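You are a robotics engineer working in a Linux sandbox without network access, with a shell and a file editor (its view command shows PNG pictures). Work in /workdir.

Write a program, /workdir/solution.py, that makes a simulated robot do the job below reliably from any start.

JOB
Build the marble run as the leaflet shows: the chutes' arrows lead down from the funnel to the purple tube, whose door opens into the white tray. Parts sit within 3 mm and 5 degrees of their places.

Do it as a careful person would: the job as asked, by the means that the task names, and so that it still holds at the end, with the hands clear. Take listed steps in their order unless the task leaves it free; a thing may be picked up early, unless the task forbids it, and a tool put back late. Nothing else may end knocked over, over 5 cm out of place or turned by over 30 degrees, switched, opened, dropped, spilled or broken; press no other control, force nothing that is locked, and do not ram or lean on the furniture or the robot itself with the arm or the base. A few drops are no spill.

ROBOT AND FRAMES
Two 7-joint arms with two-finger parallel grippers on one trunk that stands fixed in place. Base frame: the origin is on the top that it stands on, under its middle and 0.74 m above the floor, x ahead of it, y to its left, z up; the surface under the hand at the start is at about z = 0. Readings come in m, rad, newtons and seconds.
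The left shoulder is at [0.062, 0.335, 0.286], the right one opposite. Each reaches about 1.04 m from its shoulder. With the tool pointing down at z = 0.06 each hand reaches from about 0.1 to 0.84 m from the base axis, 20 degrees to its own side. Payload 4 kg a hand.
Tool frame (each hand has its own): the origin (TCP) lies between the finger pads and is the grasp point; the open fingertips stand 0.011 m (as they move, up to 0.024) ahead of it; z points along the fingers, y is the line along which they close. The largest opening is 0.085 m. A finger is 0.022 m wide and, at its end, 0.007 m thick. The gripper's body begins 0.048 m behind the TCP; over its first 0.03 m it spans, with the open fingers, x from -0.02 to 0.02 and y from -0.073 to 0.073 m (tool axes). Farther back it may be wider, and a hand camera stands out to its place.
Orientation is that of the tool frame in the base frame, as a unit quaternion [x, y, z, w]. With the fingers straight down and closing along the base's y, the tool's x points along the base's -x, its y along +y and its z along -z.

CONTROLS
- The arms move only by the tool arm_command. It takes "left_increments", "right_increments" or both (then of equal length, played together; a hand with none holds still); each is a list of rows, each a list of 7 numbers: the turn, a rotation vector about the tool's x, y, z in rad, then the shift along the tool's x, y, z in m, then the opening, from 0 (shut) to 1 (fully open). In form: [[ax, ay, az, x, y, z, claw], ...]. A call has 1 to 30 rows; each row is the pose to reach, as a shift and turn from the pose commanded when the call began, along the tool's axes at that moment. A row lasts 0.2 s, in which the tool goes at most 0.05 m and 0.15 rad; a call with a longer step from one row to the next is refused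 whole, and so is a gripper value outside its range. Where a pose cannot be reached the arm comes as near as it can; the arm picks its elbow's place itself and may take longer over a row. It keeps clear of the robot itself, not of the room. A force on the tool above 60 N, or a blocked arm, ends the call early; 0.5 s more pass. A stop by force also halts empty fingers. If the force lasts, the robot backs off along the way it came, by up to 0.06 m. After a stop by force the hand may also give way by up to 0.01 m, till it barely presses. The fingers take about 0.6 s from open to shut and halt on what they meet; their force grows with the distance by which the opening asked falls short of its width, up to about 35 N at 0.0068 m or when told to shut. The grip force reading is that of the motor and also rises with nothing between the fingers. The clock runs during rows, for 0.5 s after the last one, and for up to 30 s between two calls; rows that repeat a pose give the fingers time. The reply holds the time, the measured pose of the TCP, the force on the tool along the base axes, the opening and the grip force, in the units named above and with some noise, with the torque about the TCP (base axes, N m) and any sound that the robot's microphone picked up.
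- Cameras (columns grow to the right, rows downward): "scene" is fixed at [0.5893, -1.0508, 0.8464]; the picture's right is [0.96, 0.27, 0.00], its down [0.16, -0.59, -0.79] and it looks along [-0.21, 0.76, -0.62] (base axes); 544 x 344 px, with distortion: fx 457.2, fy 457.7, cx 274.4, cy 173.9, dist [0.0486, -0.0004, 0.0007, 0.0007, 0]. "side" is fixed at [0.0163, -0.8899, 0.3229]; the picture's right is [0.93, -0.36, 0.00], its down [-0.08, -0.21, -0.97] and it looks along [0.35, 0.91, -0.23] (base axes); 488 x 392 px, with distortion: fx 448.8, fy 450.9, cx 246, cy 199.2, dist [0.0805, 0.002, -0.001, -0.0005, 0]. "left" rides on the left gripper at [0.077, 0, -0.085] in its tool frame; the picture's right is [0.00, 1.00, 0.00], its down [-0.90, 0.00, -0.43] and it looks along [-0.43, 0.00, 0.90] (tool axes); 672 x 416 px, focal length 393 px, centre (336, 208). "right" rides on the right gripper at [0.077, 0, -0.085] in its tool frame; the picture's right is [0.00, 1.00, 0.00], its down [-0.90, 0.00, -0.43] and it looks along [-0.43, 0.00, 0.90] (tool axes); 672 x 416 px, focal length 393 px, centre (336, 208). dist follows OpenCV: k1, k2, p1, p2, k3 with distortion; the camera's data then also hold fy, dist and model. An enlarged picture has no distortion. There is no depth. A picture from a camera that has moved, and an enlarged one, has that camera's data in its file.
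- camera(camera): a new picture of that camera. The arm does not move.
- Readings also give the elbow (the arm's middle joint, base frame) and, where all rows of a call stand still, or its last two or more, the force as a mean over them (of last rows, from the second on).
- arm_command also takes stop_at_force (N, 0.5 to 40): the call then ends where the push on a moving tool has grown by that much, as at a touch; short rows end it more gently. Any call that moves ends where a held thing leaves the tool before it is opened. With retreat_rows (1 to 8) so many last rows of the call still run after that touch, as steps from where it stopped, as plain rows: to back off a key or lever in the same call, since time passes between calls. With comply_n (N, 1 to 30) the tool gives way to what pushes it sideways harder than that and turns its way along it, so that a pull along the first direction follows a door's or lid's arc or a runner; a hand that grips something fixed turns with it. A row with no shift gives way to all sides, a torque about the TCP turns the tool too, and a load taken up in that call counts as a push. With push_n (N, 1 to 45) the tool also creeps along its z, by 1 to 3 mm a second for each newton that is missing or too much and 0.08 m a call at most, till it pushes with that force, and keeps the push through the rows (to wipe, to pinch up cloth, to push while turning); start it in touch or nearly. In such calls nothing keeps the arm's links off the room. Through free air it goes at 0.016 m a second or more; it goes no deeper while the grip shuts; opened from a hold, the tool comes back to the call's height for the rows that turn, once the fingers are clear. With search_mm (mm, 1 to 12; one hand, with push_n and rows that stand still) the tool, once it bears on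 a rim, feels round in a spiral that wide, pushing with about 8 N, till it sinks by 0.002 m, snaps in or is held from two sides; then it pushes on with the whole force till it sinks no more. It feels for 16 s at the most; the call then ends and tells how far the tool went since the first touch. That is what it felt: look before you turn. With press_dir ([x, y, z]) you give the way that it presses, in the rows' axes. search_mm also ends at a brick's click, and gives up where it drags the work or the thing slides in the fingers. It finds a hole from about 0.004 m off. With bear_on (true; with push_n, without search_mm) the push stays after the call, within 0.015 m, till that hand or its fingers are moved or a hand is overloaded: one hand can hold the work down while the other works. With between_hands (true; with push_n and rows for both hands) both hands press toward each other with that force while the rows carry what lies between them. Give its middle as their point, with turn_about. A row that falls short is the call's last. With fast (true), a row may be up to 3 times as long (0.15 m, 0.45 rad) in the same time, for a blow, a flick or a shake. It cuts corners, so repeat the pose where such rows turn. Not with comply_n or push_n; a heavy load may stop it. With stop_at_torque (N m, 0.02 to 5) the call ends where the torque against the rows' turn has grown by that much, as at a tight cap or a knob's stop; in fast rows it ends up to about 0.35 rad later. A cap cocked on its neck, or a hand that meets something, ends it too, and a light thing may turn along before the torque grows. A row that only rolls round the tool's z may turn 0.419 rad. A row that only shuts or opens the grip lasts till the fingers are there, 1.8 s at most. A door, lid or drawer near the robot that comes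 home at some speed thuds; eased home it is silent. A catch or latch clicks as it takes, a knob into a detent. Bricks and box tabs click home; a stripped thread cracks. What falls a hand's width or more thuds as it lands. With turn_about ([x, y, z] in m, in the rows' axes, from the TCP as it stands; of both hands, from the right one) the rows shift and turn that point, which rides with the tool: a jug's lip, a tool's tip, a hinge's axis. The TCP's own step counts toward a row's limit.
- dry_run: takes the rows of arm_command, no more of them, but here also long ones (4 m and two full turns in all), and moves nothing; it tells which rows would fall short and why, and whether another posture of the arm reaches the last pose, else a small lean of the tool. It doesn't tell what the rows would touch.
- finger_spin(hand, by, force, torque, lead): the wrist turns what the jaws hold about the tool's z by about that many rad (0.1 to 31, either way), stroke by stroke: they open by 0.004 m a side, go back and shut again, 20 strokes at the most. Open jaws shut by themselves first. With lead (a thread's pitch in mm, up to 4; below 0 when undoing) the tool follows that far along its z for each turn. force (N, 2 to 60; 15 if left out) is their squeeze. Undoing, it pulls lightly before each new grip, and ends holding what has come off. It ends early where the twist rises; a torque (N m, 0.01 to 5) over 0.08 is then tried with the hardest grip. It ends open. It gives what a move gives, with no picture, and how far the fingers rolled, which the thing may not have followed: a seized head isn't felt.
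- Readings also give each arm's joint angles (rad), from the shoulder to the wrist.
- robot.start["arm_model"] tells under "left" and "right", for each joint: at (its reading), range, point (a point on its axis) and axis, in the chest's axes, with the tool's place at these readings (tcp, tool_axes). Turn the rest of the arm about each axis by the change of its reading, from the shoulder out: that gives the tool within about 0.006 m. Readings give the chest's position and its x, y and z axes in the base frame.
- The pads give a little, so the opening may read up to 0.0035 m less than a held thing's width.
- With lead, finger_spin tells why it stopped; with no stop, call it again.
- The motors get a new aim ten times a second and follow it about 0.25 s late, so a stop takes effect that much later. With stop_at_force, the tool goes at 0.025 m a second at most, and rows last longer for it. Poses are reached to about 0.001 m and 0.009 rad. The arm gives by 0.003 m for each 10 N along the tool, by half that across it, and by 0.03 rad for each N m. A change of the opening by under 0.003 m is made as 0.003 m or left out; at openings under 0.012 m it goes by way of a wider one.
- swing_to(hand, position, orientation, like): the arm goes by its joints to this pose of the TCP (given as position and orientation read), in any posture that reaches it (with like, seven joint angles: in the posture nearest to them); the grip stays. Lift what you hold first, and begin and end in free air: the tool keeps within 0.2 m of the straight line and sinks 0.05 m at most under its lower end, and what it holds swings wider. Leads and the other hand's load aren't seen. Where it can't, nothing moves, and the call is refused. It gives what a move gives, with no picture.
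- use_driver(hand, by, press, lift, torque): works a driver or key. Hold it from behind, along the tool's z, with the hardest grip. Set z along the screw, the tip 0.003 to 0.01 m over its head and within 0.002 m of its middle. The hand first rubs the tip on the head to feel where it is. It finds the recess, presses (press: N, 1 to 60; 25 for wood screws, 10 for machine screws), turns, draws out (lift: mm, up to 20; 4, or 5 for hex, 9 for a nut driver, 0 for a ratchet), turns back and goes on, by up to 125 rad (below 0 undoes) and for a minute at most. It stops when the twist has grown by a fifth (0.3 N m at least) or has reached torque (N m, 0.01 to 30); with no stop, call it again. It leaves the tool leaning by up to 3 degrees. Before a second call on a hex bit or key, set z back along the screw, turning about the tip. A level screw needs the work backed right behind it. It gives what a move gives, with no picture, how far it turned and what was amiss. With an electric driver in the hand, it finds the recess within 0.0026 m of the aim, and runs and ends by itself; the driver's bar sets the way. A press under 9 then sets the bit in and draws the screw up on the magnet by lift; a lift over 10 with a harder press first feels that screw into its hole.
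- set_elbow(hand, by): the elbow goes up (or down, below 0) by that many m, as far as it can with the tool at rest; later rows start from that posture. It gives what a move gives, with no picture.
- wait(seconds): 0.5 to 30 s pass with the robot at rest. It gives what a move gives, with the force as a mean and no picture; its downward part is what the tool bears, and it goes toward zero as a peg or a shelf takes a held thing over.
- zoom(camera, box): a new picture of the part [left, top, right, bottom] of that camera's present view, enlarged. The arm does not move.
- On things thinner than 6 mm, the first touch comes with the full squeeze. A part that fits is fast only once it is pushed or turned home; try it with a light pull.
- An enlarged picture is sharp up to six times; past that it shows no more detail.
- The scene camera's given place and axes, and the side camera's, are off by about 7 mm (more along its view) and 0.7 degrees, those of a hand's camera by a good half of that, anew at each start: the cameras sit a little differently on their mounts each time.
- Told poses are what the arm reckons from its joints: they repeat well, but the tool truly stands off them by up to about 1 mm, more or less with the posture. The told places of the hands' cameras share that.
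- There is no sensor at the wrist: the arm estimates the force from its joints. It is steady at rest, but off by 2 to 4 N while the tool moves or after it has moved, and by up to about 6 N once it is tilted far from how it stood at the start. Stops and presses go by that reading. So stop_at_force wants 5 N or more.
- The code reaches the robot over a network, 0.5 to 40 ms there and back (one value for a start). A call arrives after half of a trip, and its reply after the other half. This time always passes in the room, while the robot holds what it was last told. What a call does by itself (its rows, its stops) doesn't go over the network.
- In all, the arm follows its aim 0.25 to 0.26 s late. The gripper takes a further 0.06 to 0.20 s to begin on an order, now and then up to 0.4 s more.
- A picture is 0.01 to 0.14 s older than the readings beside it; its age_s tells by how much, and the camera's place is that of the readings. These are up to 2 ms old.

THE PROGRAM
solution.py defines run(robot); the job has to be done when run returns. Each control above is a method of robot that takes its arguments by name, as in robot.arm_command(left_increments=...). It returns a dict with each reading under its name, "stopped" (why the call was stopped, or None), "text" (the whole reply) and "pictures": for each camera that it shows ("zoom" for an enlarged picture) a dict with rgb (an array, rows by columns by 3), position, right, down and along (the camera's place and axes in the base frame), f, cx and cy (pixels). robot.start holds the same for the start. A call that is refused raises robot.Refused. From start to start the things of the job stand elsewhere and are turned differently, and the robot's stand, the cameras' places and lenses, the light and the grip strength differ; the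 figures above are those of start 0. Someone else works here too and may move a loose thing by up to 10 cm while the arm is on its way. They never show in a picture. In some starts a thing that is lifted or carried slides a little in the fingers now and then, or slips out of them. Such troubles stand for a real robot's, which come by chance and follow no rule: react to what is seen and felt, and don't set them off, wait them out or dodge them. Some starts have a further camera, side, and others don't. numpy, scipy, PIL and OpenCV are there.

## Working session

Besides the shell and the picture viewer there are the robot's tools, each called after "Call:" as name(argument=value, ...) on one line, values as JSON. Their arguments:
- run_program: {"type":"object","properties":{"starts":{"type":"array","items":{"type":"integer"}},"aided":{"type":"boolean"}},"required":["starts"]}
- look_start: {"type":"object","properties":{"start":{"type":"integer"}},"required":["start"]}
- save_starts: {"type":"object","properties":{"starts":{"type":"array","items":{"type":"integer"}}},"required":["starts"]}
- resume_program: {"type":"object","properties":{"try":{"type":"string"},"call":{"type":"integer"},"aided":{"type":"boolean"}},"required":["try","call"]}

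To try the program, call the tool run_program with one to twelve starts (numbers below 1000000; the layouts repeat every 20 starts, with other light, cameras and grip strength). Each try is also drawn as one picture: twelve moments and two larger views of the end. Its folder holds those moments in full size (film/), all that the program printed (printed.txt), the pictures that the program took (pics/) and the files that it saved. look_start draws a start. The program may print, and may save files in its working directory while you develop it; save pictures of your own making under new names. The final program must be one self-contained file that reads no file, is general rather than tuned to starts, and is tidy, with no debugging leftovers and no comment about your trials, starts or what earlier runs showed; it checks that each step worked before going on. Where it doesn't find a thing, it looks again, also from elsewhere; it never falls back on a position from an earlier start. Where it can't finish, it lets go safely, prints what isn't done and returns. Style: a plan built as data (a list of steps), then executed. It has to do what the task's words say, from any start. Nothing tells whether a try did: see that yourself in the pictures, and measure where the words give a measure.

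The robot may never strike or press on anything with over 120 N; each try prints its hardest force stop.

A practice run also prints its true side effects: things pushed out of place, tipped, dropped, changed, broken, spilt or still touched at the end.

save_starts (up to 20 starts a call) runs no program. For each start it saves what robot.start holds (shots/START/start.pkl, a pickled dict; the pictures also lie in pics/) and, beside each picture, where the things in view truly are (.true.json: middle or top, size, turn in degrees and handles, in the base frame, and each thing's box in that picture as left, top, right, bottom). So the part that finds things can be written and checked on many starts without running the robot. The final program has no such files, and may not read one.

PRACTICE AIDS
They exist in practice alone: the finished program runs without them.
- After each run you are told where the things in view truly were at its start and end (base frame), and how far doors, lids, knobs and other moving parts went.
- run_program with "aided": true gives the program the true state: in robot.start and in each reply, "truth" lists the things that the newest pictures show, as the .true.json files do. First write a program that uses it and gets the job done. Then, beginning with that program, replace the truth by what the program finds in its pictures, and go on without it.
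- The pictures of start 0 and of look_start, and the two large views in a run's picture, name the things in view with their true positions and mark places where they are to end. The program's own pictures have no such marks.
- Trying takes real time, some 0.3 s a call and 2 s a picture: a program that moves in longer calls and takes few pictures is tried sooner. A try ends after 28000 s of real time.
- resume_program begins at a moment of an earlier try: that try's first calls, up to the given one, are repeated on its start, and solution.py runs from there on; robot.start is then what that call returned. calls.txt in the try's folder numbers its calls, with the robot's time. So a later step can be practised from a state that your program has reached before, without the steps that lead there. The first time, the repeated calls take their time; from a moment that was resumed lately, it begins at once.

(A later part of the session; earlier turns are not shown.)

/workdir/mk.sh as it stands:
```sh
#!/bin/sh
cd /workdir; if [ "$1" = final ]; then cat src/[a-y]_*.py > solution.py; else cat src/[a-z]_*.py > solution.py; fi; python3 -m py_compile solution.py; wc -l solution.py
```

View /workdir/runs/010_start0/film.png

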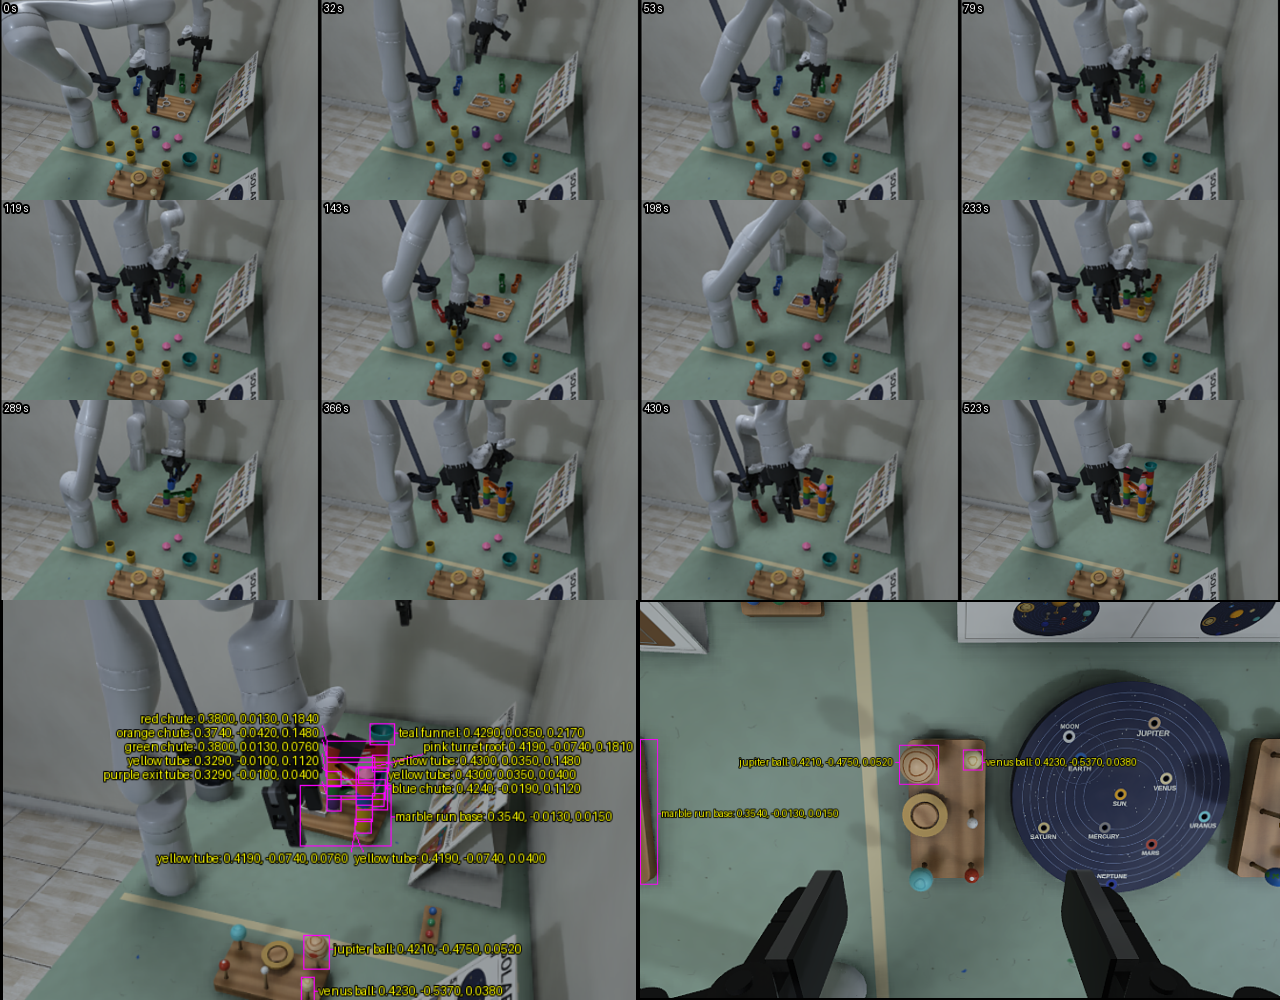

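Call:
run_program(starts=[6,10,11,12,13,14,15,16,17,18,19], aided=true)

```text
start 6: the program ran to its end; ended at 20 s after 6 calls; force stops 0; side effects: none; picture: runs/011_start6/film.png
truly, at the start (base frame, m): marble run base middle [0.26, 0.2, 0.015], turned 93.0 degrees; purple exit tube middle [0.537, -0.092, 0.022], turned 168.0 degrees; yellow tube middle [0.356, 0.057, 0.022], turned -149.0 degrees; yellow tube middle [0.286, -0.027, 0.022], turned -170.0 degrees; yellow tube middle [0.447, 0.01, 0.022], turned -43.0 degrees; yellow tube middle [0.091, -0.056, 0.022], turned 117.0 degrees; yellow tube middle [0.5, 0.09, 0.022], turned 180.0 degrees; green chute middle [0.399, 0.382, 0.022], turned -90.0 degrees; blue chute middle [0.136, 0.471, 0.022], turned 148.0 degrees; orange chute middle [0.495, 0.36, 0.022], turned 77.0 degrees; red chute middle [0.285, 0.388, 0.022], turned 77.0 degrees; teal funnel middle [0.264, -0.125, 0.019], turned -1.0 degrees; pink turret roof middle [0.183, 0.022, 0.019], turned 124.0 degrees; pink turret roof middle [0.386, -0.111, 0.019], turned 152.0 degrees; marble run leaflet middle [0.666, 0.272, 0.133], turned -95.0 degrees; jupiter ball middle [0.421, -0.275, 0.052], turned -170.0 degrees
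truly, at the end (base frame, m): marble run base middle [0.26, 0.2, 0.015], turned 93.0 degrees; purple exit tube middle [0.537, -0.092, 0.022], turned 168.0 degrees; yellow tube middle [0.356, 0.057, 0.022], turned -149.0 degrees; yellow tube middle [0.286, -0.027, 0.022], turned -170.0 degrees; yellow tube middle [0.447, 0.01, 0.022], turned -43.0 degrees; yellow tube middle [0.091, -0.056, 0.022], turned 117.0 degrees; yellow tube middle [0.5, 0.09, 0.022], turned 180.0 degrees; green chute middle [0.399, 0.382, 0.022], turned -90.0 degrees; blue chute middle [0.136, 0.471, 0.022], turned 148.0 degrees; orange chute middle [0.495, 0.36, 0.022], turned 77.0 degrees; red chute middle [0.285, 0.388, 0.022], turned 77.0 degrees; teal funnel middle [0.264, -0.125, 0.019], turned -1.0 degrees; pink turret roof middle [0.183, 0.022, 0.019], turned 124.0 degrees; pink turret roof middle [0.386, -0.111, 0.019], turned 152.0 degrees; marble run leaflet middle [0.666, 0.272, 0.133], turned -95.0 degrees

start 10: the program ran to its end; ended at 23 s after 6 calls; force stops 0; side effects: none; picture: runs/011_start10/film.png
truly, at the start (base frame, m): marble run base middle [0.403, 0.071, 0.015], turned -90.0 degrees; purple exit tube middle [0.159, -0.094, 0.022], turned 35.0 degrees; yellow tube middle [0.299, -0.212, 0.022], turned 107.0 degrees; yellow tube middle [0.467, -0.073, 0.022], turned 9.0 degrees; yellow tube middle [0.354, -0.112, 0.022], turned -145.0 degrees; yellow tube middle [0.392, -0.179, 0.022], turned 89.0 degrees; yellow tube middle [0.206, -0.207, 0.022], turned -40.0 degrees; green chute middle [0.394, 0.255, 0.022], turned -84.0 degrees; blue chute middle [0.091, 0.132, 0.022], turned 128.0 degrees; orange chute middle [0.473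, 0.287, 0.022], turned 94.0 degrees; red chute middle [0.258, 0.252, 0.022], turned 93.0 degrees; teal funnel middle [0.112, 0.007, 0.019], turned -166.0 degrees; pink turret roof middle [0.249, -0.285, 0.019], turned 39.0 degrees; pink turret roof middle [0.283, -0.137, 0.019], turned 18.0 degrees; jupiter ball middle [0.421, -0.375, 0.052], turned -170.0 degrees; green marble middle [0.608, -0.21, 0.017], turned 90.0 degrees
truly, at the end (base frame, m): marble run base middle [0.403, 0.071, 0.015], turned -90.0 degrees; purple exit tube middle [0.159, -0.094, 0.022], turned 35.0 degrees; yellow tube middle [0.299, -0.212, 0.022], turned 107.0 degrees; yellow tube middle [0.467, -0.073, 0.022], turned 9.0 degrees; yellow tube middle [0.354, -0.112, 0.022], turned -145.0 degrees; yellow tube middle [0.392, -0.179, 0.022], turned 89.0 degrees; yellow tube middle [0.206, -0.207, 0.022], turned -40.0 degrees; green chute middle [0.394, 0.255, 0.022], turned -84.0 degrees; blue chute middle [0.091, 0.132, 0.022], turned 128.0 degrees; orange chute middle [0.473, 0.287, 0.022], turned 94.0 degrees; red chute middle [0.258, 0.252, 0.022], turned 93.0 degrees; teal funnel middle [0.112, 0.007, 0.019], turned -166.0 degrees; pink turret roof middle [0.249, -0.285, 0.019], turned 39.0 degrees; pink turret roof middle [0.283, -0.137, 0.019], turned 18.0 degrees; marble run leaflet middle [0.664, 0.181, 0.133], turned -96.0 degrees

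start 11: the program ran to its end; ended at 22 s after 6 calls; force stops 0; side effects: none; picture: runs/011_start11/film.png
truly, at the start (base frame, m): marble run base middle [0.358, 0.158, 0.015], turned -91.0 degrees; purple exit tube middle [0.491, -0.165, 0.022], turned -2.0 degrees; yellow tube middle [0.308, -0.06, 0.022], turned -100.0 degrees; yellow tube middle [0.372, -0.018, 0.022], turned -104.0 degrees; yellow tube middle [0.204, 0.029, 0.022], turned 31.0 degrees; yellow tube middle [0.408, -0.124, 0.022], turned 151.0 degrees; yellow tube middle [0.299, -0.159, 0.022], turned -22.0 degrees; green chute middle [0.363, 0.367, 0.022], turned -96.0 degrees; blue chute middle [0.238, 0.359, 0.022], turned -148.0 degrees; orange chute middle [0.453, 0.339, 0.022], turned 89.0 degrees; red chute middle [0.193, 0.47, 0.022], turned 166.0 degrees; teal funnel middle [0.133, -0.087, 0.019], turned -98.0 degrees; pink turret roof middle [0.374, -0.193, 0.019], turned 46.0 degrees; pink turret roof middle [0.184, 0.163, 0.019], turned 100.0 degrees; jupiter ball middle [0.421, -0.275, 0.052], turned -170.0 degrees; marble run leaflet middle [0.648, 0.219, 0.133], turned -93.0 degrees
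truly, at the end (base frame, m): marble run base middle [0.358, 0.158, 0.015], turned -91.0 degrees; purple exit tube middle [0.491, -0.165, 0.022], turned -2.0 degrees; yellow tube middle [0.308, -0.06, 0.022], turned -100.0 degrees; yellow tube middle [0.372, -0.018, 0.022], turned -104.0 degrees; yellow tube middle [0.204, 0.029, 0.022], turned 31.0 degrees; yellow tube middle [0.408, -0.124, 0.022], turned 151.0 degrees; yellow tube middle [0.299, -0.159, 0.022], turned -22.0 degrees; green chute middle [0.363, 0.367, 0.022], turned -96.0 degrees; blue chute middle [0.238, 0.359, 0.022], turned -148.0 degrees; orange chute middle [0.453, 0.339, 0.022], turned 89.0 degrees; red chute middle [0.193, 0.47, 0.022], turned 166.0 degrees; teal funnel middle [0.133, -0.087, 0.019], turned -98.0 degrees; pink turret roof middle [0.374, -0.193, 0.019], turned 46.0 degrees; pink turret roof middle [0.184, 0.163, 0.019], turned 100.0 degrees; marble run leaflet middle [0.648, 0.219, 0.133], turned -93.0 degrees

start 12: the program ran to its end; ended at 21 s after 6 calls; force stops 0; side effects: none; picture: runs/011_start12/film.png
truly, at the start (base frame, m): marble run base middle [0.317, 0.036, 0.015], turned -88.0 degrees; purple exit tube middle [0.169, -0.101, 0.022], turned 146.0 degrees; yellow tube middle [0.243, -0.108, 0.022], turned -87.0 degrees; yellow tube middle [0.44, -0.27, 0.022], turned -91.0 degrees; yellow tube middle [0.214, -0.243, 0.022], turned 12.0 degrees; yellow tube middle [0.398, -0.2, 0.022], turned 71.0 degrees; yellow tube middle [0.103, -0.205, 0.022], turned 72.0 degrees; green chute middle [0.35, 0.26, 0.022], turned -92.0 degrees; blue chute middle [0.099, 0.195, 0.022], turned 95.0 degrees; orange chute middle [0.408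, 0.286, 0.022], turned 88.0 degrees; red chute middle [0.212, 0.235, 0.022], turned 100.0 degrees; teal funnel middle [0.3, -0.211, 0.019], turned 39.0 degrees; pink turret roof middle [0.324, -0.307, 0.019], turned 175.0 degrees; pink turret roof middle [0.37, -0.095, 0.019], turned -89.0 degrees; marble run leaflet middle [0.557, 0.052, 0.133], turned -89.0 degrees; jupiter ball middle [0.371, -0.425, 0.052], turned -170.0 degrees
truly, at the end (base frame, m): marble run base middle [0.317, 0.036, 0.015], turned -88.0 degrees; purple exit tube middle [0.169, -0.101, 0.022], turned 146.0 degrees; yellow tube middle [0.243, -0.108, 0.022], turned -87.0 degrees; yellow tube middle [0.44, -0.27, 0.022], turned -91.0 degrees; yellow tube middle [0.214, -0.243, 0.022], turned 12.0 degrees; yellow tube middle [0.398, -0.2, 0.022], turned 71.0 degrees; yellow tube middle [0.103, -0.205, 0.022], turned 72.0 degrees; green chute middle [0.35, 0.26, 0.022], turned -92.0 degrees; blue chute middle [0.099, 0.195, 0.022], turned 95.0 degrees; orange chute middle [0.408, 0.286, 0.022], turned 88.0 degrees; red chute middle [0.212, 0.235, 0.022], turned 100.0 degrees; teal funnel middle [0.3, -0.211, 0.019], turned 39.0 degrees; pink turret roof middle [0.324, -0.307, 0.019], turned 175.0 degrees; pink turret roof middle [0.37, -0.095, 0.019], turned -89.0 degrees; marble run leaflet middle [0.557, 0.052, 0.133], turned -89.0 degrees

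start 13: the program ran to its end; ended at 24 s after 7 calls; force stops 0; side effects: none; picture: runs/011_start13/film.png
truly, at the start (base frame, m): marble run base middle [0.371, -0.064, 0.015], turned -80.0 degrees; purple exit tube middle [0.541, -0.311, 0.022], turned -54.0 degrees; yellow tube middle [0.433, -0.298, 0.022], turned 12.0 degrees; yellow tube middle [0.283, -0.295, 0.022], turned -103.0 degrees; yellow tube middle [0.189, 0.014, 0.022], turned 116.0 degrees; yellow tube middle [0.401, -0.218, 0.022], turned -130.0 degrees; yellow tube middle [0.214, -0.299, 0.022], turned -86.0 degrees; green chute middle [0.385, 0.201, 0.022], turned -90.0 degrees; blue chute middle [0.267, 0.148, 0.022], turned 97.0 degrees; orange chute middle [0.448, 0.127, 0.022], turned 93.0 degrees; red chute middle [0.331, 0.182, 0.022], turned 90.0 degrees; teal funnel middle [0.187, -0.198, 0.019], turned -141.0 degrees; pink turret roof middle [0.122, -0.092, 0.019], turned 117.0 degrees; pink turret roof middle [0.401, -0.371, 0.019], turned 48.0 degrees; jupiter ball middle [0.421, -0.475, 0.052], turned -170.0 degrees; venus ball middle [0.423, -0.537, 0.038], turned 110.0 degrees
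truly, at the end (base frame, m): marble run base middle [0.371, -0.064, 0.015], turned -80.0 degrees; purple exit tube middle [0.541, -0.311, 0.022], turned -54.0 degrees; yellow tube middle [0.433, -0.298, 0.022], turned 12.0 degrees; yellow tube middle [0.283, -0.295, 0.022], turned -103.0 degrees; yellow tube middle [0.189, 0.014, 0.022], turned 116.0 degrees; yellow tube middle [0.401, -0.218, 0.022], turned -130.0 degrees; yellow tube middle [0.214, -0.299, 0.022], turned -86.0 degrees; green chute middle [0.385, 0.201, 0.022], turned -90.0 degrees; blue chute middle [0.267, 0.148, 0.022], turned 97.0 degrees; orange chute middle [0.448, 0.127, 0.022], turned 93.0 degrees; red chute middle [0.331, 0.182, 0.022], turned 90.0 degrees; teal funnel middle [0.187, -0.198, 0.019], turned -141.0 degrees; pink turret roof middle [0.122, -0.092, 0.019], turned 117.0 degrees; pink turret roof middle [0.401, -0.371, 0.019], turned 48.0 degrees; marble run leaflet middle [0.652, 0.055, 0.133], turned -93.0 degrees

start 14: the program ran to its end; ended at 25 s after 7 calls; force stops 0; side effects: none; picture: runs/011_start14/film.png
truly, at the start (base frame, m): marble run base middle [0.335, -0.027, 0.015], turned 172.0 degrees; purple exit tube middle [0.192, -0.198, 0.022], turned -99.0 degrees; yellow tube middle [0.474, -0.099, 0.022], turned 59.0 degrees; yellow tube middle [0.195, 0.138, 0.022], turned 166.0 degrees; yellow tube middle [0.476, -0.264, 0.022], turned 56.0 degrees; yellow tube middle [0.39, -0.261, 0.022], turned -152.0 degrees; yellow tube middle [0.181, -0.337, 0.022], turned -144.0 degrees; green chute middle [0.392, 0.216, 0.022], turned -89.0 degrees; blue chute middle [0.211, 0.346, 0.022], turned 57.0 degrees; orange chute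 middle [0.459, 0.256, 0.022], turned 81.0 degrees; red chute middle [0.311, 0.262, 0.022], turned 91.0 degrees; teal funnel middle [0.106, -0.203, 0.019], turned -113.0 degrees; pink turret roof middle [0.32, -0.207, 0.019], turned -43.0 degrees; pink turret roof middle [0.542, -0.287, 0.019], turned -151.0 degrees; marble run leaflet middle [0.624, 0.08, 0.133], turned -92.0 degrees; jupiter ball middle [0.421, -0.425, 0.052], turned -170.0 degrees
truly, at the end (base frame, m): marble run base middle [0.335, -0.027, 0.015], turned 172.0 degrees; purple exit tube middle [0.192, -0.198, 0.022], turned -99.0 degrees; yellow tube middle [0.474, -0.099, 0.022], turned 59.0 degrees; yellow tube middle [0.195, 0.138, 0.022], turned 166.0 degrees; yellow tube middle [0.476, -0.264, 0.022], turned 56.0 degrees; yellow tube middle [0.39, -0.261, 0.022], turned -152.0 degrees; yellow tube middle [0.181, -0.337, 0.022], turned -144.0 degrees; green chute middle [0.392, 0.216, 0.022], turned -89.0 degrees; blue chute middle [0.211, 0.346, 0.022], turned 57.0 degrees; orange chute middle [0.459, 0.256, 0.022], turned 81.0 degrees; red chute middle [0.311, 0.262, 0.022], turned 91.0 degrees; teal funnel middle [0.106, -0.203, 0.019], turned -113.0 degrees; pink turret roof middle [0.32, -0.207, 0.019], turned -43.0 degrees; pink turret roof middle [0.542, -0.287, 0.019], turned -151.0 degrees; marble run leaflet middle [0.624, 0.08, 0.133], turned -92.0 degrees

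start 15: the program ran to its end; ended at 21 s after 6 calls; force stops 0; side effects: none; picture: runs/011_start15/film.png
truly, at the start (base frame, m): marble run base middle [0.325, 0.148, 0.015], turned -87.0 degrees; purple exit tube middle [0.12, 0.174, 0.022], turned 51.0 degrees; yellow tube middle [0.222, -0.065, 0.022], turned -104.0 degrees; yellow tube middle [0.365, 0.016, 0.022], turned 35.0 degrees; yellow tube middle [0.334, -0.062, 0.022], turned -161.0 degrees; yellow tube middle [0.158, 0.099, 0.022], turned -115.0 degrees; yellow tube middle [0.133, -0.227, 0.022], turned -76.0 degrees; green chute middle [0.353, 0.358, 0.022], turned -90.0 degrees; blue chute middle [0.135, 0.426, 0.022], turned -8.0 degrees; orange chute middle [0.467, 0.441, 0.022], turned -94.0 degrees; red chute middle [0.277, 0.356, 0.022], turned 103.0 degrees; teal funnel middle [0.43, -0.242, 0.019], turned 81.0 degrees; pink turret roof middle [0.375, -0.142, 0.019], turned 157.0 degrees; pink turret roof middle [0.152, -0.095, 0.019], turned 76.0 degrees; marble run leaflet middle [0.582, 0.131, 0.133], turned -91.0 degrees; jupiter ball middle [0.371, -0.325, 0.052], turned -170.0 degrees
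truly, at the end (base frame, m): marble run base middle [0.325, 0.148, 0.015], turned -87.0 degrees; purple exit tube middle [0.12, 0.174, 0.022], turned 51.0 degrees; yellow tube middle [0.222, -0.065, 0.022], turned -104.0 degrees; yellow tube middle [0.365, 0.016, 0.022], turned 35.0 degrees; yellow tube middle [0.334, -0.062, 0.022], turned -161.0 degrees; yellow tube middle [0.158, 0.099, 0.022], turned -115.0 degrees; yellow tube middle [0.133, -0.227, 0.022], turned -76.0 degrees; green chute middle [0.353, 0.358, 0.022], turned -90.0 degrees; blue chute middle [0.135, 0.426, 0.022], turned -8.0 degrees; orange chute middle [0.467, 0.441, 0.022], turned -94.0 degrees; red chute middle [0.277, 0.356, 0.022], turned 103.0 degrees; teal funnel middle [0.43, -0.242, 0.019], turned 81.0 degrees; pink turret roof middle [0.375, -0.142, 0.019], turned 157.0 degrees; pink turret roof middle [0.152, -0.095, 0.019], turned 76.0 degrees; marble run leaflet middle [0.582, 0.131, 0.133], turned -91.0 degrees

start 16: the program ran to its end; ended at 22 s after 6 calls; force stops 0; side effects: none; picture: runs/011_start16/film.png
truly, at the start (base frame, m): marble run base middle [0.328, 0.192, 0.015], turned -81.0 degrees; purple exit tube middle [0.133, 0.151, 0.022], turned 91.0 degrees; yellow tube middle [0.501, 0.196, 0.022], turned -35.0 degrees; yellow tube middle [0.263, -0.201, 0.022], turned -131.0 degrees; yellow tube middle [0.215, -0.131, 0.022], turned -157.0 degrees; yellow tube middle [0.223, 0.001, 0.022], turned -23.0 degrees; yellow tube middle [0.529, -0.156, 0.022], turned -93.0 degrees; green chute middle [0.44, 0.48, 0.022], turned -66.0 degrees; blue chute middle [0.153, 0.48, 0.022], turned 162.0 degrees; orange chute middle [0.35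, 0.03, 0.022], turned -164.0 degrees; red chute middle [0.329, 0.408, 0.022], turned 84.0 degrees; teal funnel middle [0.134, -0.122, 0.019], turned 90.0 degrees; pink turret roof middle [0.315, -0.065, 0.019], turned -45.0 degrees; pink turret roof middle [0.449, -0.049, 0.019], turned 46.0 degrees; jupiter ball middle [0.421, -0.275, 0.052], turned -170.0 degrees; marble run leaflet middle [0.657, 0.184, 0.133], turned -92.0 degrees
truly, at the end (base frame, m): marble run base middle [0.328, 0.192, 0.015], turned -81.0 degrees; purple exit tube middle [0.133, 0.151, 0.022], turned 91.0 degrees; yellow tube middle [0.501, 0.196, 0.022], turned -35.0 degrees; yellow tube middle [0.263, -0.201, 0.022], turned -131.0 degrees; yellow tube middle [0.215, -0.131, 0.022], turned -157.0 degrees; yellow tube middle [0.223, 0.001, 0.022], turned -23.0 degrees; yellow tube middle [0.529, -0.156, 0.022], turned -93.0 degrees; green chute middle [0.44, 0.48, 0.022], turned -66.0 degrees; blue chute middle [0.153, 0.48, 0.022], turned 162.0 degrees; orange chute middle [0.35, 0.03, 0.022], turned -164.0 degrees; red chute middle [0.329, 0.408, 0.022], turned 84.0 degrees; teal funnel middle [0.134, -0.122, 0.019], turned 90.0 degrees; pink turret roof middle [0.315, -0.065, 0.019], turned -45.0 degrees; pink turret roof middle [0.449, -0.049, 0.019], turned 46.0 degrees; marble run leaflet middle [0.657, 0.184, 0.133], turned -92.0 degrees

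start 17: the program ran to its end; ended at 23 s after 6 calls; force stops 0; side effects: none; picture: runs/011_start17/film.png
truly, at the start (base frame, m): marble run base middle [0.358, 0.13, 0.015], turned -90.0 degrees; purple exit tube middle [0.447, -0.003, 0.022], turned -134.0 degrees; yellow tube middle [0.236, -0.02, 0.022], turned 42.0 degrees; yellow tube middle [0.116, -0.036, 0.022], turned 110.0 degrees; yellow tube middle [0.359, -0.137, 0.022], turned 3.0 degrees; yellow tube middle [0.131, 0.115, 0.022], turned 16.0 degrees; yellow tube middle [0.36, -0.019, 0.022], turned 116.0 degrees; green chute middle [0.393, 0.307, 0.022], turned -96.0 degrees; blue chute middle [0.192, 0.301, 0.022], turned -89.0 degrees; orange chute middle [0.496, 0.342, 0.022], turned 96.0 degrees; red chute middle [0.285, 0.348, 0.022], turned 76.0 degrees; teal funnel middle [0.278, -0.178, 0.019], turned 70.0 degrees; pink turret roof middle [0.384, -0.081, 0.019], turned 75.0 degrees; pink turret roof middle [0.509, -0.011, 0.019], turned -12.0 degrees; blue marble middle [0.608, -0.13, 0.017], turned 90.0 degrees; green marble middle [0.608, -0.16, 0.017], turned 90.0 degrees
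truly, at the end (base frame, m): marble run base middle [0.358, 0.13, 0.015], turned -90.0 degrees; purple exit tube middle [0.447, -0.003, 0.022], turned -134.0 degrees; yellow tube middle [0.236, -0.02, 0.022], turned 42.0 degrees; yellow tube middle [0.116, -0.036, 0.022], turned 110.0 degrees; yellow tube middle [0.359, -0.137, 0.022], turned 3.0 degrees; yellow tube middle [0.131, 0.115, 0.022], turned 16.0 degrees; yellow tube middle [0.36, -0.019, 0.022], turned 116.0 degrees; green chute middle [0.393, 0.307, 0.022], turned -96.0 degrees; blue chute middle [0.192, 0.301, 0.022], turned -89.0 degrees; orange chute middle [0.496, 0.342, 0.022], turned 96.0 degrees; red chute middle [0.285, 0.348, 0.022], turned 76.0 degrees; teal funnel middle [0.278, -0.178, 0.019], turned 70.0 degrees; pink turret roof middle [0.384, -0.081, 0.019], turned 75.0 degrees; pink turret roof middle [0.509, -0.011, 0.019], turned -12.0 degrees; marble run leaflet middle [0.645, 0.118, 0.133], turned -90.0 degrees

start 18: the program ran to its end; ended at 25 s after 7 calls; force stops 0; side effects: none; picture: runs/011_start18/film.png
truly, at the start (base frame, m): marble run base middle [0.35, -0.024, 0.015], turned -92.0 degrees; purple exit tube middle [0.518, -0.307, 0.022], turned 27.0 degrees; yellow tube middle [0.412, -0.297, 0.022], turned 180.0 degrees; yellow tube middle [0.173, -0.198, 0.022], turned 127.0 degrees; yellow tube middle [0.261, -0.246, 0.022], turned 131.0 degrees; yellow tube middle [0.494, -0.176, 0.022], turned 4.0 degrees; yellow tube middle [0.327, -0.207, 0.022], turned -90.0 degrees; green chute middle [0.399, 0.226, 0.022], turned -88.0 degrees; blue chute middle [0.131, 0.083, 0.022], turned -141.0 degrees; orange chute middle [0.479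, 0.199, 0.022], turned 78.0 degrees; red chute middle [0.32, 0.163, 0.022], turned -79.0 degrees; teal funnel middle [0.408, -0.186, 0.019], turned -122.0 degrees; pink turret roof middle [0.163, -0.087, 0.019], turned -151.0 degrees; pink turret roof middle [0.337, -0.356, 0.019], turned -149.0 degrees; marble run leaflet middle [0.633, 0.018, 0.133], turned -88.0 degrees; jupiter ball middle [0.421, -0.475, 0.052], turned -170.0 degrees
truly, at the end (base frame, m): marble run base middle [0.35, -0.024, 0.015], turned -92.0 degrees; purple exit tube middle [0.518, -0.307, 0.022], turned 27.0 degrees; yellow tube middle [0.412, -0.297, 0.022], turned 180.0 degrees; yellow tube middle [0.173, -0.198, 0.022], turned 127.0 degrees; yellow tube middle [0.261, -0.246, 0.022], turned 131.0 degrees; yellow tube middle [0.494, -0.176, 0.022], turned 4.0 degrees; yellow tube middle [0.327, -0.207, 0.022], turned -90.0 degrees; green chute middle [0.399, 0.226, 0.022], turned -88.0 degrees; blue chute middle [0.131, 0.083, 0.022], turned -141.0 degrees; orange chute middle [0.479, 0.199, 0.022], turned 78.0 degrees; red chute middle [0.32, 0.163, 0.022], turned -79.0 degrees; teal funnel middle [0.408, -0.186, 0.019], turned -122.0 degrees; pink turret roof middle [0.163, -0.087, 0.019], turned -151.0 degrees; pink turret roof middle [0.337, -0.356, 0.019], turned -149.0 degrees; marble run leaflet middle [0.633, 0.018, 0.133], turned -88.0 degrees

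start 19: the program ran to its end; ended at 26 s after 7 calls; force stops 0; side effects: none; picture: runs/011_start19/film.png
truly, at the start (base frame, m): marble run base middle [0.39, -0.032, 0.015], turned 80.0 degrees; purple exit tube middle [0.295, -0.282, 0.022], turned 143.0 degrees; yellow tube middle [0.383, -0.35, 0.022], turned -77.0 degrees; yellow tube middle [0.186, -0.146, 0.022], turned 3.0 degrees; yellow tube middle [0.227, -0.387, 0.022], turned 15.0 degrees; yellow tube middle [0.38, -0.277, 0.022], turned -94.0 degrees; yellow tube middle [0.453, -0.344, 0.022], turned 95.0 degrees; green chute middle [0.114, 0.177, 0.022], turned -74.0 degrees; blue chute middle [0.227, 0.18, 0.022], turned -84.0 degrees; orange chute middle [0.341, 0.254, 0.022], turned 103.0 degrees; red chute middle [0.381, 0.135, 0.022], turned -2.0 degrees; teal funnel middle [0.472, -0.262, 0.019], turned 122.0 degrees; pink turret roof middle [0.194, 0.066, 0.019], turned 175.0 degrees; pink turret roof middle [0.093, -0.239, 0.019], turned -37.0 degrees; jupiter ball middle [0.421, -0.475, 0.052], turned -170.0 degrees; marble run leaflet middle [0.658, 0.01, 0.133], turned -95.0 degrees
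truly, at the end (base frame, m): marble run base middle [0.39, -0.032, 0.015], turned 80.0 degrees; purple exit tube middle [0.295, -0.282, 0.022], turned 143.0 degrees; yellow tube middle [0.383, -0.35, 0.022], turned -77.0 degrees; yellow tube middle [0.186, -0.146, 0.022], turned 3.0 degrees; yellow tube middle [0.227, -0.387, 0.022], turned 15.0 degrees; yellow tube middle [0.38, -0.277, 0.022], turned -94.0 degrees; yellow tube middle [0.453, -0.344, 0.022], turned 95.0 degrees; green chute middle [0.114, 0.177, 0.022], turned -74.0 degrees; blue chute middle [0.227, 0.18, 0.022], turned -84.0 degrees; orange chute middle [0.341, 0.254, 0.022], turned 103.0 degrees; red chute middle [0.381, 0.135, 0.022], turned -2.0 degrees; teal funnel middle [0.472, -0.262, 0.019], turned 122.0 degrees; pink turret roof middle [0.194, 0.066, 0.019], turned 175.0 degrees; pink turret roof middle [0.093, -0.239, 0.019], turned -37.0 degrees; marble run leaflet middle [0.658, 0.01, 0.133], turned -95.0 degrees
```

```bash
cd /workdir && ./mk.sh && cat > tmp/lf2.py <<'E'
import cv2,glob,numpy as np
ims=[]
for s in [6]+list(range(10,20)):
    f=sorted(glob.glob(f'runs/011_start{s}/pics/*right.png'))[-1];ims.append(cv2.resize(cv2.imread(f),None,fx=.66,fy=.66,interpolation=cv2.INTER_AREA))
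ims.append(ims[0]*0)
cv2.imwrite('tmp/a.png',np.vstack([np.hstack(ims[i:i+3]) for i in range(0,12,3)]))
E
python3 tmp/lf2.py
```

```text
1399 solution.py
```

View /workdir/tmp/a.png

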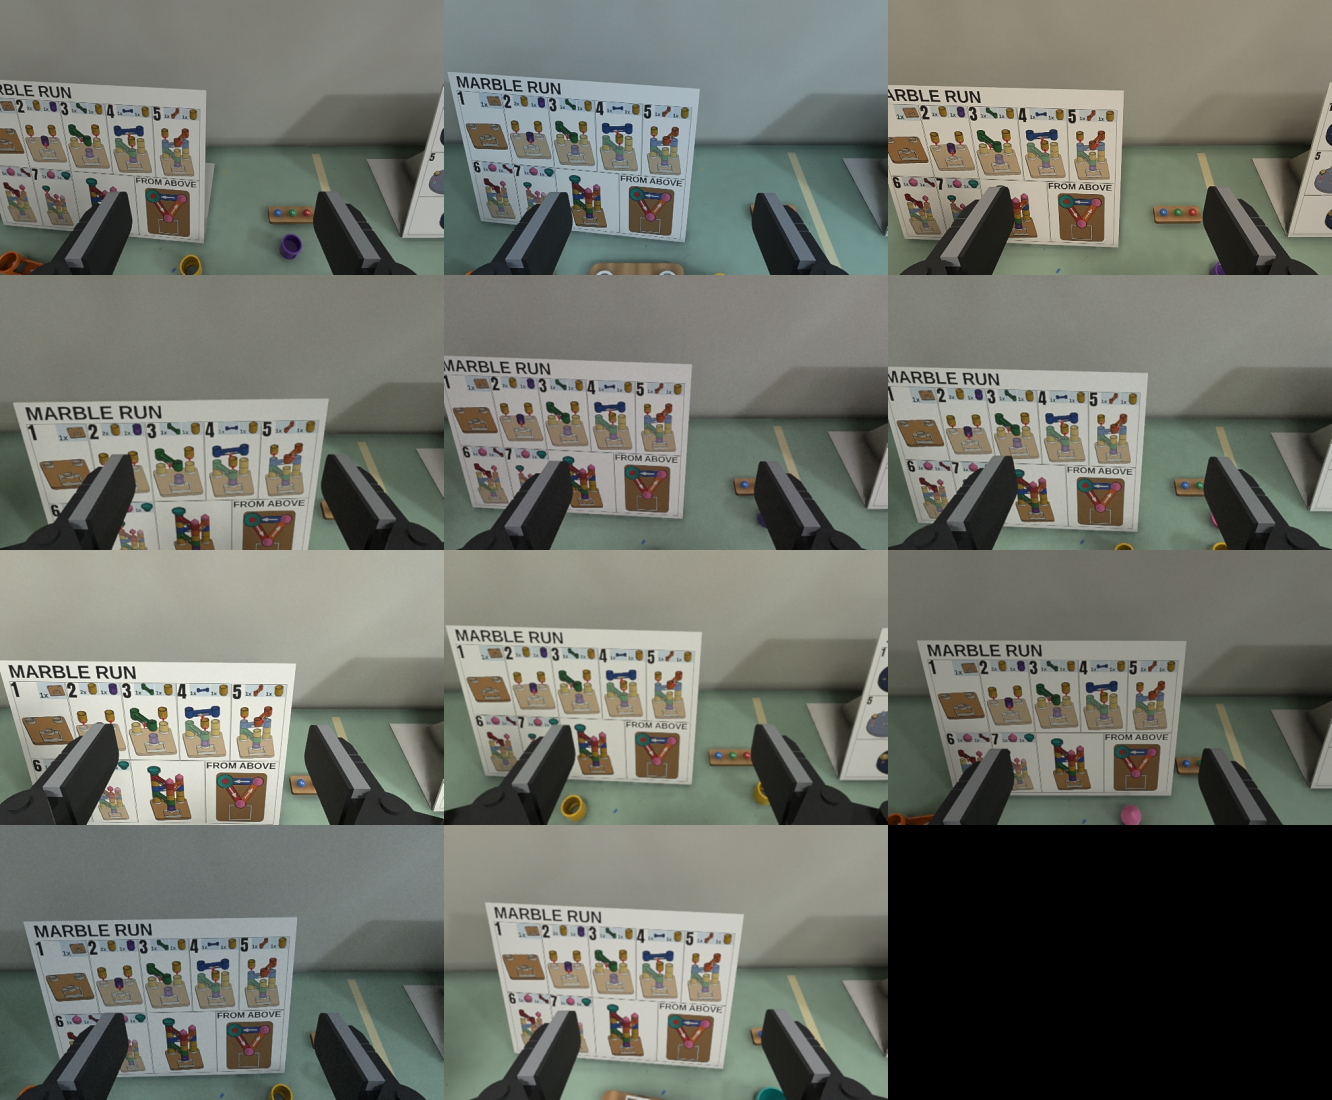

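```bash
cd /workdir && python3 -c "
import cv2,glob
f=sorted(glob.glob('runs/011_start17/pics/*right.png'))[-1]
im=cv2.imread(f)[125:380,30:460];cv2.imwrite('tmp/a.png',cv2.resize(cv2.convertScaleAbs(im,alpha=1.5),None,fx=3.2,fy=3.2,interpolation=cv2.INTER_CUBIC))"; ls runs/002_start0/pics runs/003_start0/pics | head -60
```

```text
runs/002_start0/pics:
000_left.json
000_left.png
000_right.json
000_right.png
000_scene.json
000_scene.png
000_side.json
000_side.png
002_left.json
002_left.png
003_zoom.json
003_zoom.png
004_zoom.json
004_zoom.png
005_zoom.json
005_zoom.png
006_zoom.json
006_zoom.png
007_zoom.json
007_zoom.png
009_zoom.json
009_zoom.png
012_zoom.json
012_zoom.png
014_zoom.json
014_zoom.png
016_zoom.json
016_zoom.png
019_zoom.json
019_zoom.png
022_zoom.json
022_zoom.png
025_zoom.json
025_zoom.png
027_zoom.json
027_zoom.png
030_zoom.json
030_zoom.png
032_zoom.json
032_zoom.png
035_zoom.json
035_zoom.png
037_zoom.json
037_zoom.png

runs/003_start0/pics:
000_left.json
000_left.png
000_right.json
000_right.png
000_scene.json
000_scene.png
000_side.json
000_side.png
007_left.json
007_left.png
008_right.json
008_right.png
009_side.json
```

View /workdir/tmp/a.png

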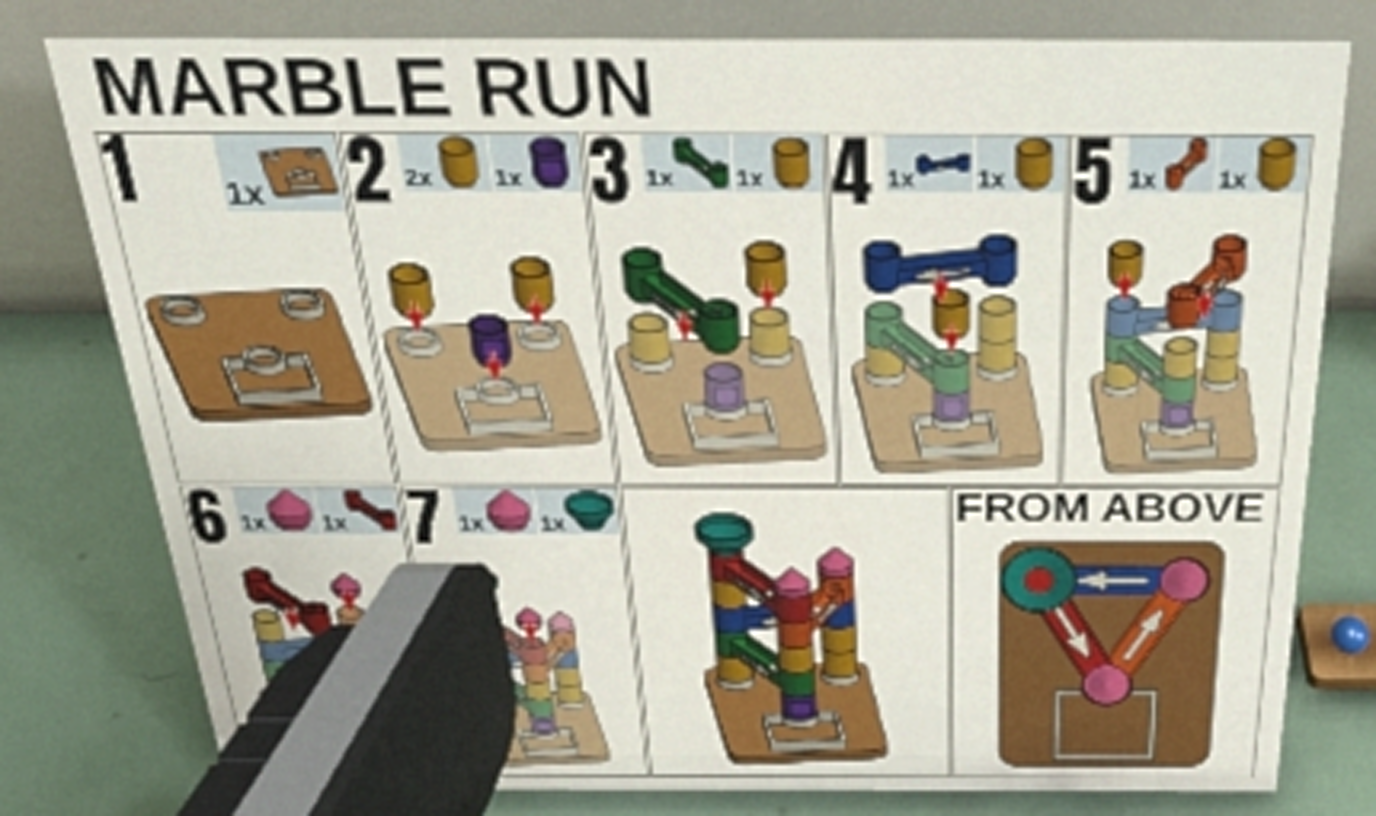

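```bash
cd /workdir && grep -n -A32 "tilt -12" runs/010_start0/log.txt | cut -c1-190 | head -75; grep "pick " runs/010_start0/log.txt
```

```text
39:[70 135] pick right cost 1.02 yaw 60 tilt -12
40-[74 146] picked w 0.036
41-[76 149]     fit yellow tube d(tool) [-0.74 -1.12  1.75] r [-0.    1.54 -0.  ] sup 0.78
42-[76 149]     fit yellow tube d(tool) [-0.22 -1.18 -0.16] r [0.   0.38 0.  ] sup 0.80
43-[76 149]   load [ 6.25  0.09 38.74] [-12.22   0.  ]
44-[76 149]     fit wooden socket d(tool) [ 0.2  -1.14 -0.04] r [-0. -0. -0.] sup 0.75
45-[78 150]     fit yellow tube d(tool) [-0.57 -0.08  2.04] r [-0.    1.29  0.  ] sup 0.78
46-[78 150]     fit yellow tube d(tool) [-0.1  -0.03  0.07] r [ 0.   -0.05  0.  ] sup 0.82
47-[78 150]   load [ 6.16  0.07 38.82] [-12.17   0.  ]
48-[78 150]     fit wooden socket d(tool) [ 0.47 -1.32 -0.1 ] r [-0.  0. -0.] sup 0.76
49-[78 150]   seat [-0.99  0.91  0.26] 0.0
50-[80 152]     fit yellow tube d(tool) [-0.32  0.1   1.75] r [-0.    1.25 -0.  ] sup 0.80
51-[80 152]     fit yellow tube d(tool) [ 0.07 -0.01 -0.08] r [0.   0.03 0.  ] sup 0.84
52-[80 152]   load [ 6.23  0.06 38.74] [-12.2   0. ]
53-[81 154]     cmd [ -2.01   0.04 -11.71] f [-0.7 -0.7  2.7]  
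54-[82 156]     cmd [-1.46  0.04 -5.17] f [ 1.4 -3.   1.2]  stopped in row 9 (right hand): the force on the tool changed by as much as was asked; the commanded pose now lies on the row's lin
55-[83 174]     text : [[1.0, 0.0, 0.0001], [0.0, 1.0, 0.0], [-0.0001, 0.0, 1.0]]
56-[83 174]     cmd [-1.02  0.32  0.36] f [ 0.18 -2.5   9.08] search 
57-[83 174]   INSERT True [-1.02  0.32  0.36]
58-[86 177]     fit yellow tube d(tool) [ 1.26 -0.    4.32] r [ 0.05  3.5  -0.01] sup 0.90
59-[86 177]     fit wooden base d(tool) [ 0.71 -1.44 -0.16] r [-0.01  0.   -0.06] sup 0.67
60-[86 177] ===== Step(kind='yellow tube', level=0, columns=('right',))
61-[88 181] inspect right yellow tube [ 291.9 -313.9   22. ] yaw 0.0 lean 0.0 -> ('yellow tube [ 291.3 -313.9   22. ] yaw 0.0 lean 0.0', np.float64(0.92), True)
62:[88 181] pick right cost 0.91 yaw 45 tilt -12
63-[92 190] picked w 0.036
64-[94 192]     fit yellow tube d(tool) [-0.77 -0.97  1.8 ] r [-0.    1.79 -0.  ] sup 0.78
65-[94 192]     fit yellow tube d(tool) [-0.23 -0.98 -0.2 ] r [0.   0.38 0.  ] sup 0.89
66-[94 192]   load [ 6.34  0.26 39.09] [-12.55  -0.41]
67-[94 192]     fit wooden socket d(tool) [ 0.02  0.07 -0.  ] r [-0. -0. -0.] sup 0.74
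68-[96 194]     fit yellow tube d(tool) [-0.57 -0.14  2.07] r [-0.    1.41 -0.  ] sup 0.77
69-[96 194]     fit yellow tube d(tool) [-0.08 -0.02  0.12] r [-0.    0.09 -0.  ] sup 0.86
70-[96 194]   load [ 6.26  0.24 39.21] [-12.64  -0.41]
71-[96 194]     fit wooden socket d(tool) [ 0.37  0.06 -0.08] r [-0. -0. -0.] sup 0.76
72-[96 194]   seat [0.11 0.18 0.01] -0.0
73-[98 196]     fit yellow tube d(tool) [-0.39 -0.07  1.9 ] r [-0.    1.44 -0.  ] sup 0.75
74-[98 196]     fit yellow tube d(tool) [ 0.1  -0.    0.07] r [-0.    0.34 -0.  ] sup 0.85
75-[98 196]   load [ 6.36  0.24 39.29] [-12.97  -0.41]
76-[99 198]     cmd [ -2.06  -0.66 -11.1 ] f [0.7 0.2 3.1]  
77-[100 200]     cmd [-1.75  0.63 -6.15] f [ 0.  -1.5  2.1]  stopped in row 8 (right hand): the force on the tool changed by as much as was asked; the commanded pose now lies on the row's li
78-[101 203]     text stopped in row 2 (right hand): it sank and bears again, or is held from two sides; the commanded pose is now the measured one
79-[101 203]     cmd [-0.65  0.28  0.17] f [-1.29 -2.27  7.63] search stopped in row 2 (right hand): it sank and bears again, or is held from two sides; the commanded pose is now the measure
80-[101 203]   INSERT True [-0.65  0.28  0.17]
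81-[104 206]     fit yellow tube d(tool) [0.59 0.23 4.55] r [-0.2   2.85  0.02] sup 0.89
82-[104 206]     fit wooden base d(tool) [ 0.03  0.04 -0.01] r [-0.   -0.   -0.01] sup 0.86
83-[104 206] ===== Step(kind='green chute', level=1, columns=('left', 'tray'))
84-[107 212] inspect left green chute [364.  196.1  22. ] yaw -76.5 lean 0.0 -> ('green chute [365.3 195.1  22. ] yaw -76.7 lean 0.0', np.float64(0.92), True)
85-[107 212] pick left cost 0.56 yaw -77 tilt 0
86-[111 222] picked w 0.026
87-[113 225]     fit green chute d(tool) [-2.53  0.61 -3.25] r [-0.01 -3.88 -0.85] sup 0.76
88-[113 225]     fit green chute d(tool) [0.15 0.28 0.  ] r [-0.   -0.28 -0.52] sup 0.84
89-[113 225]   load [ 0.77  0.24 34.  ] [0.26 0.16]
90-[113 225]     fit yellow rim d(tool) [-0.26 -1.13 -0.  ] r [-0.  0. -0.] sup 0.81
91-[113 225]     fit purple rim d(tool) [-0.38 -1.49 -0.  ] r [-0.  0. -0.] sup 0.82
92-[115 227]     fit green chute d(tool) [-3.22  0.4  -3.44] r [-0.01 -4.28 -0.63] sup 0.70
93-[115 227]     fit green chute d(tool) [-0.12 -0.05 -0.25] r [-0.   -0.17  0.06] sup 0.87
94-[115 227]   load [ 0.65  0.19 33.76] [0.43 0.16]
--
152:[162 304] pick right cost 1.26 yaw 60 tilt -12
153-[167 319] picked w 0.036
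154-[169 322]     fit yellow tube d(tool) [-1.04  0.5   0.08] r [-0.    0.59 -0.  ] sup 0.83
155-[169 322]     fit yellow tube d(tool) [-1.28  0.49  0.28] r [0.  0.3 0. ] sup 0.88
156-[169 322]   load [ 5.79 -0.03 39.27] [-12.41   0.22]
157-[169 322]     fit green rim d(tool) [ 0.28 -2.24 -0.07] r [-0.  0. -0.] sup 0.83
158-[171 324]     fit yellow tube d(tool) [ 0.12  0.02 -0.29] r [-0.   -0.65 -0.  ] sup 0.85
159-[171 324]     fit yellow tube d(tool) [ 0.07  0.03 -0.14] r [-0.   -0.43 -0.  ] sup 0.85
160-[171 324]   load [ 5.87 -0.01 39.13] [-11.99   0.22]
161-[171 324]     fit green rim d(tool) [ 0.12 -2.09 -0.04] r [-0.  0. -0.] sup 0.92
162-[171 324]   seat [-2.14 -0.3  -0.23] 0.0
163-[173 326]     fit yellow tube d(tool) [ 0.15 -0.04 -0.2 ] r [-0.   -0.12 -0.  ] sup 0.84
164-[173 326]     fit yellow tube d(tool) [ 0.13 -0.04 -0.14] r [-0.   -0.03 -0.  ] sup 0.84
165-[173 326]   load [ 6.   -0.05 38.99] [-11.97   0.22]
166-[174 327]     cmd [ -2.81   0.59 -10.58] f [-1.2  0.5  1.7]  
167-[175 330]     cmd [ 0.16  0.17 -0.38] f [-0.5  1.9  1.3]  stopped in row 11 (right hand): the force on the tool changed by as much as was asked; the commanded pose now lies on the row's 
168-[175 330]   INSERT True [ 0.16  0.17 -0.38]
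169-[178 333]     fit yellow tube d(tool) [0.31 0.27 1.48] r [-0.34  0.91  0.07] sup 0.89
[52 105] pick left cost 0.26 yaw -32 tilt 0
[70 135] pick right cost 1.02 yaw 60 tilt -12
[88 181] pick right cost 0.91 yaw 45 tilt -12
[107 212] pick left cost 0.56 yaw -77 tilt 0
[126 246] pick right cost 1.12 yaw 75 tilt 0
[143 272] pick right cost 0.51 yaw 101 tilt 0
[162 304] pick right cost 1.26 yaw 60 tilt -12
[182 341] pick left cost 0.45 yaw 88 tilt 0
[200 372] pick right cost 1.63 yaw 0 tilt -36
[218 399] pick right cost 0.22 yaw -75 tilt 0
[238 432] pick left cost 0.70 yaw -45 tilt 0
[260 468] pick right cost 0.40 yaw 45 tilt 0
[277 495] pick right cost 0.14 yaw 0 tilt 0
```

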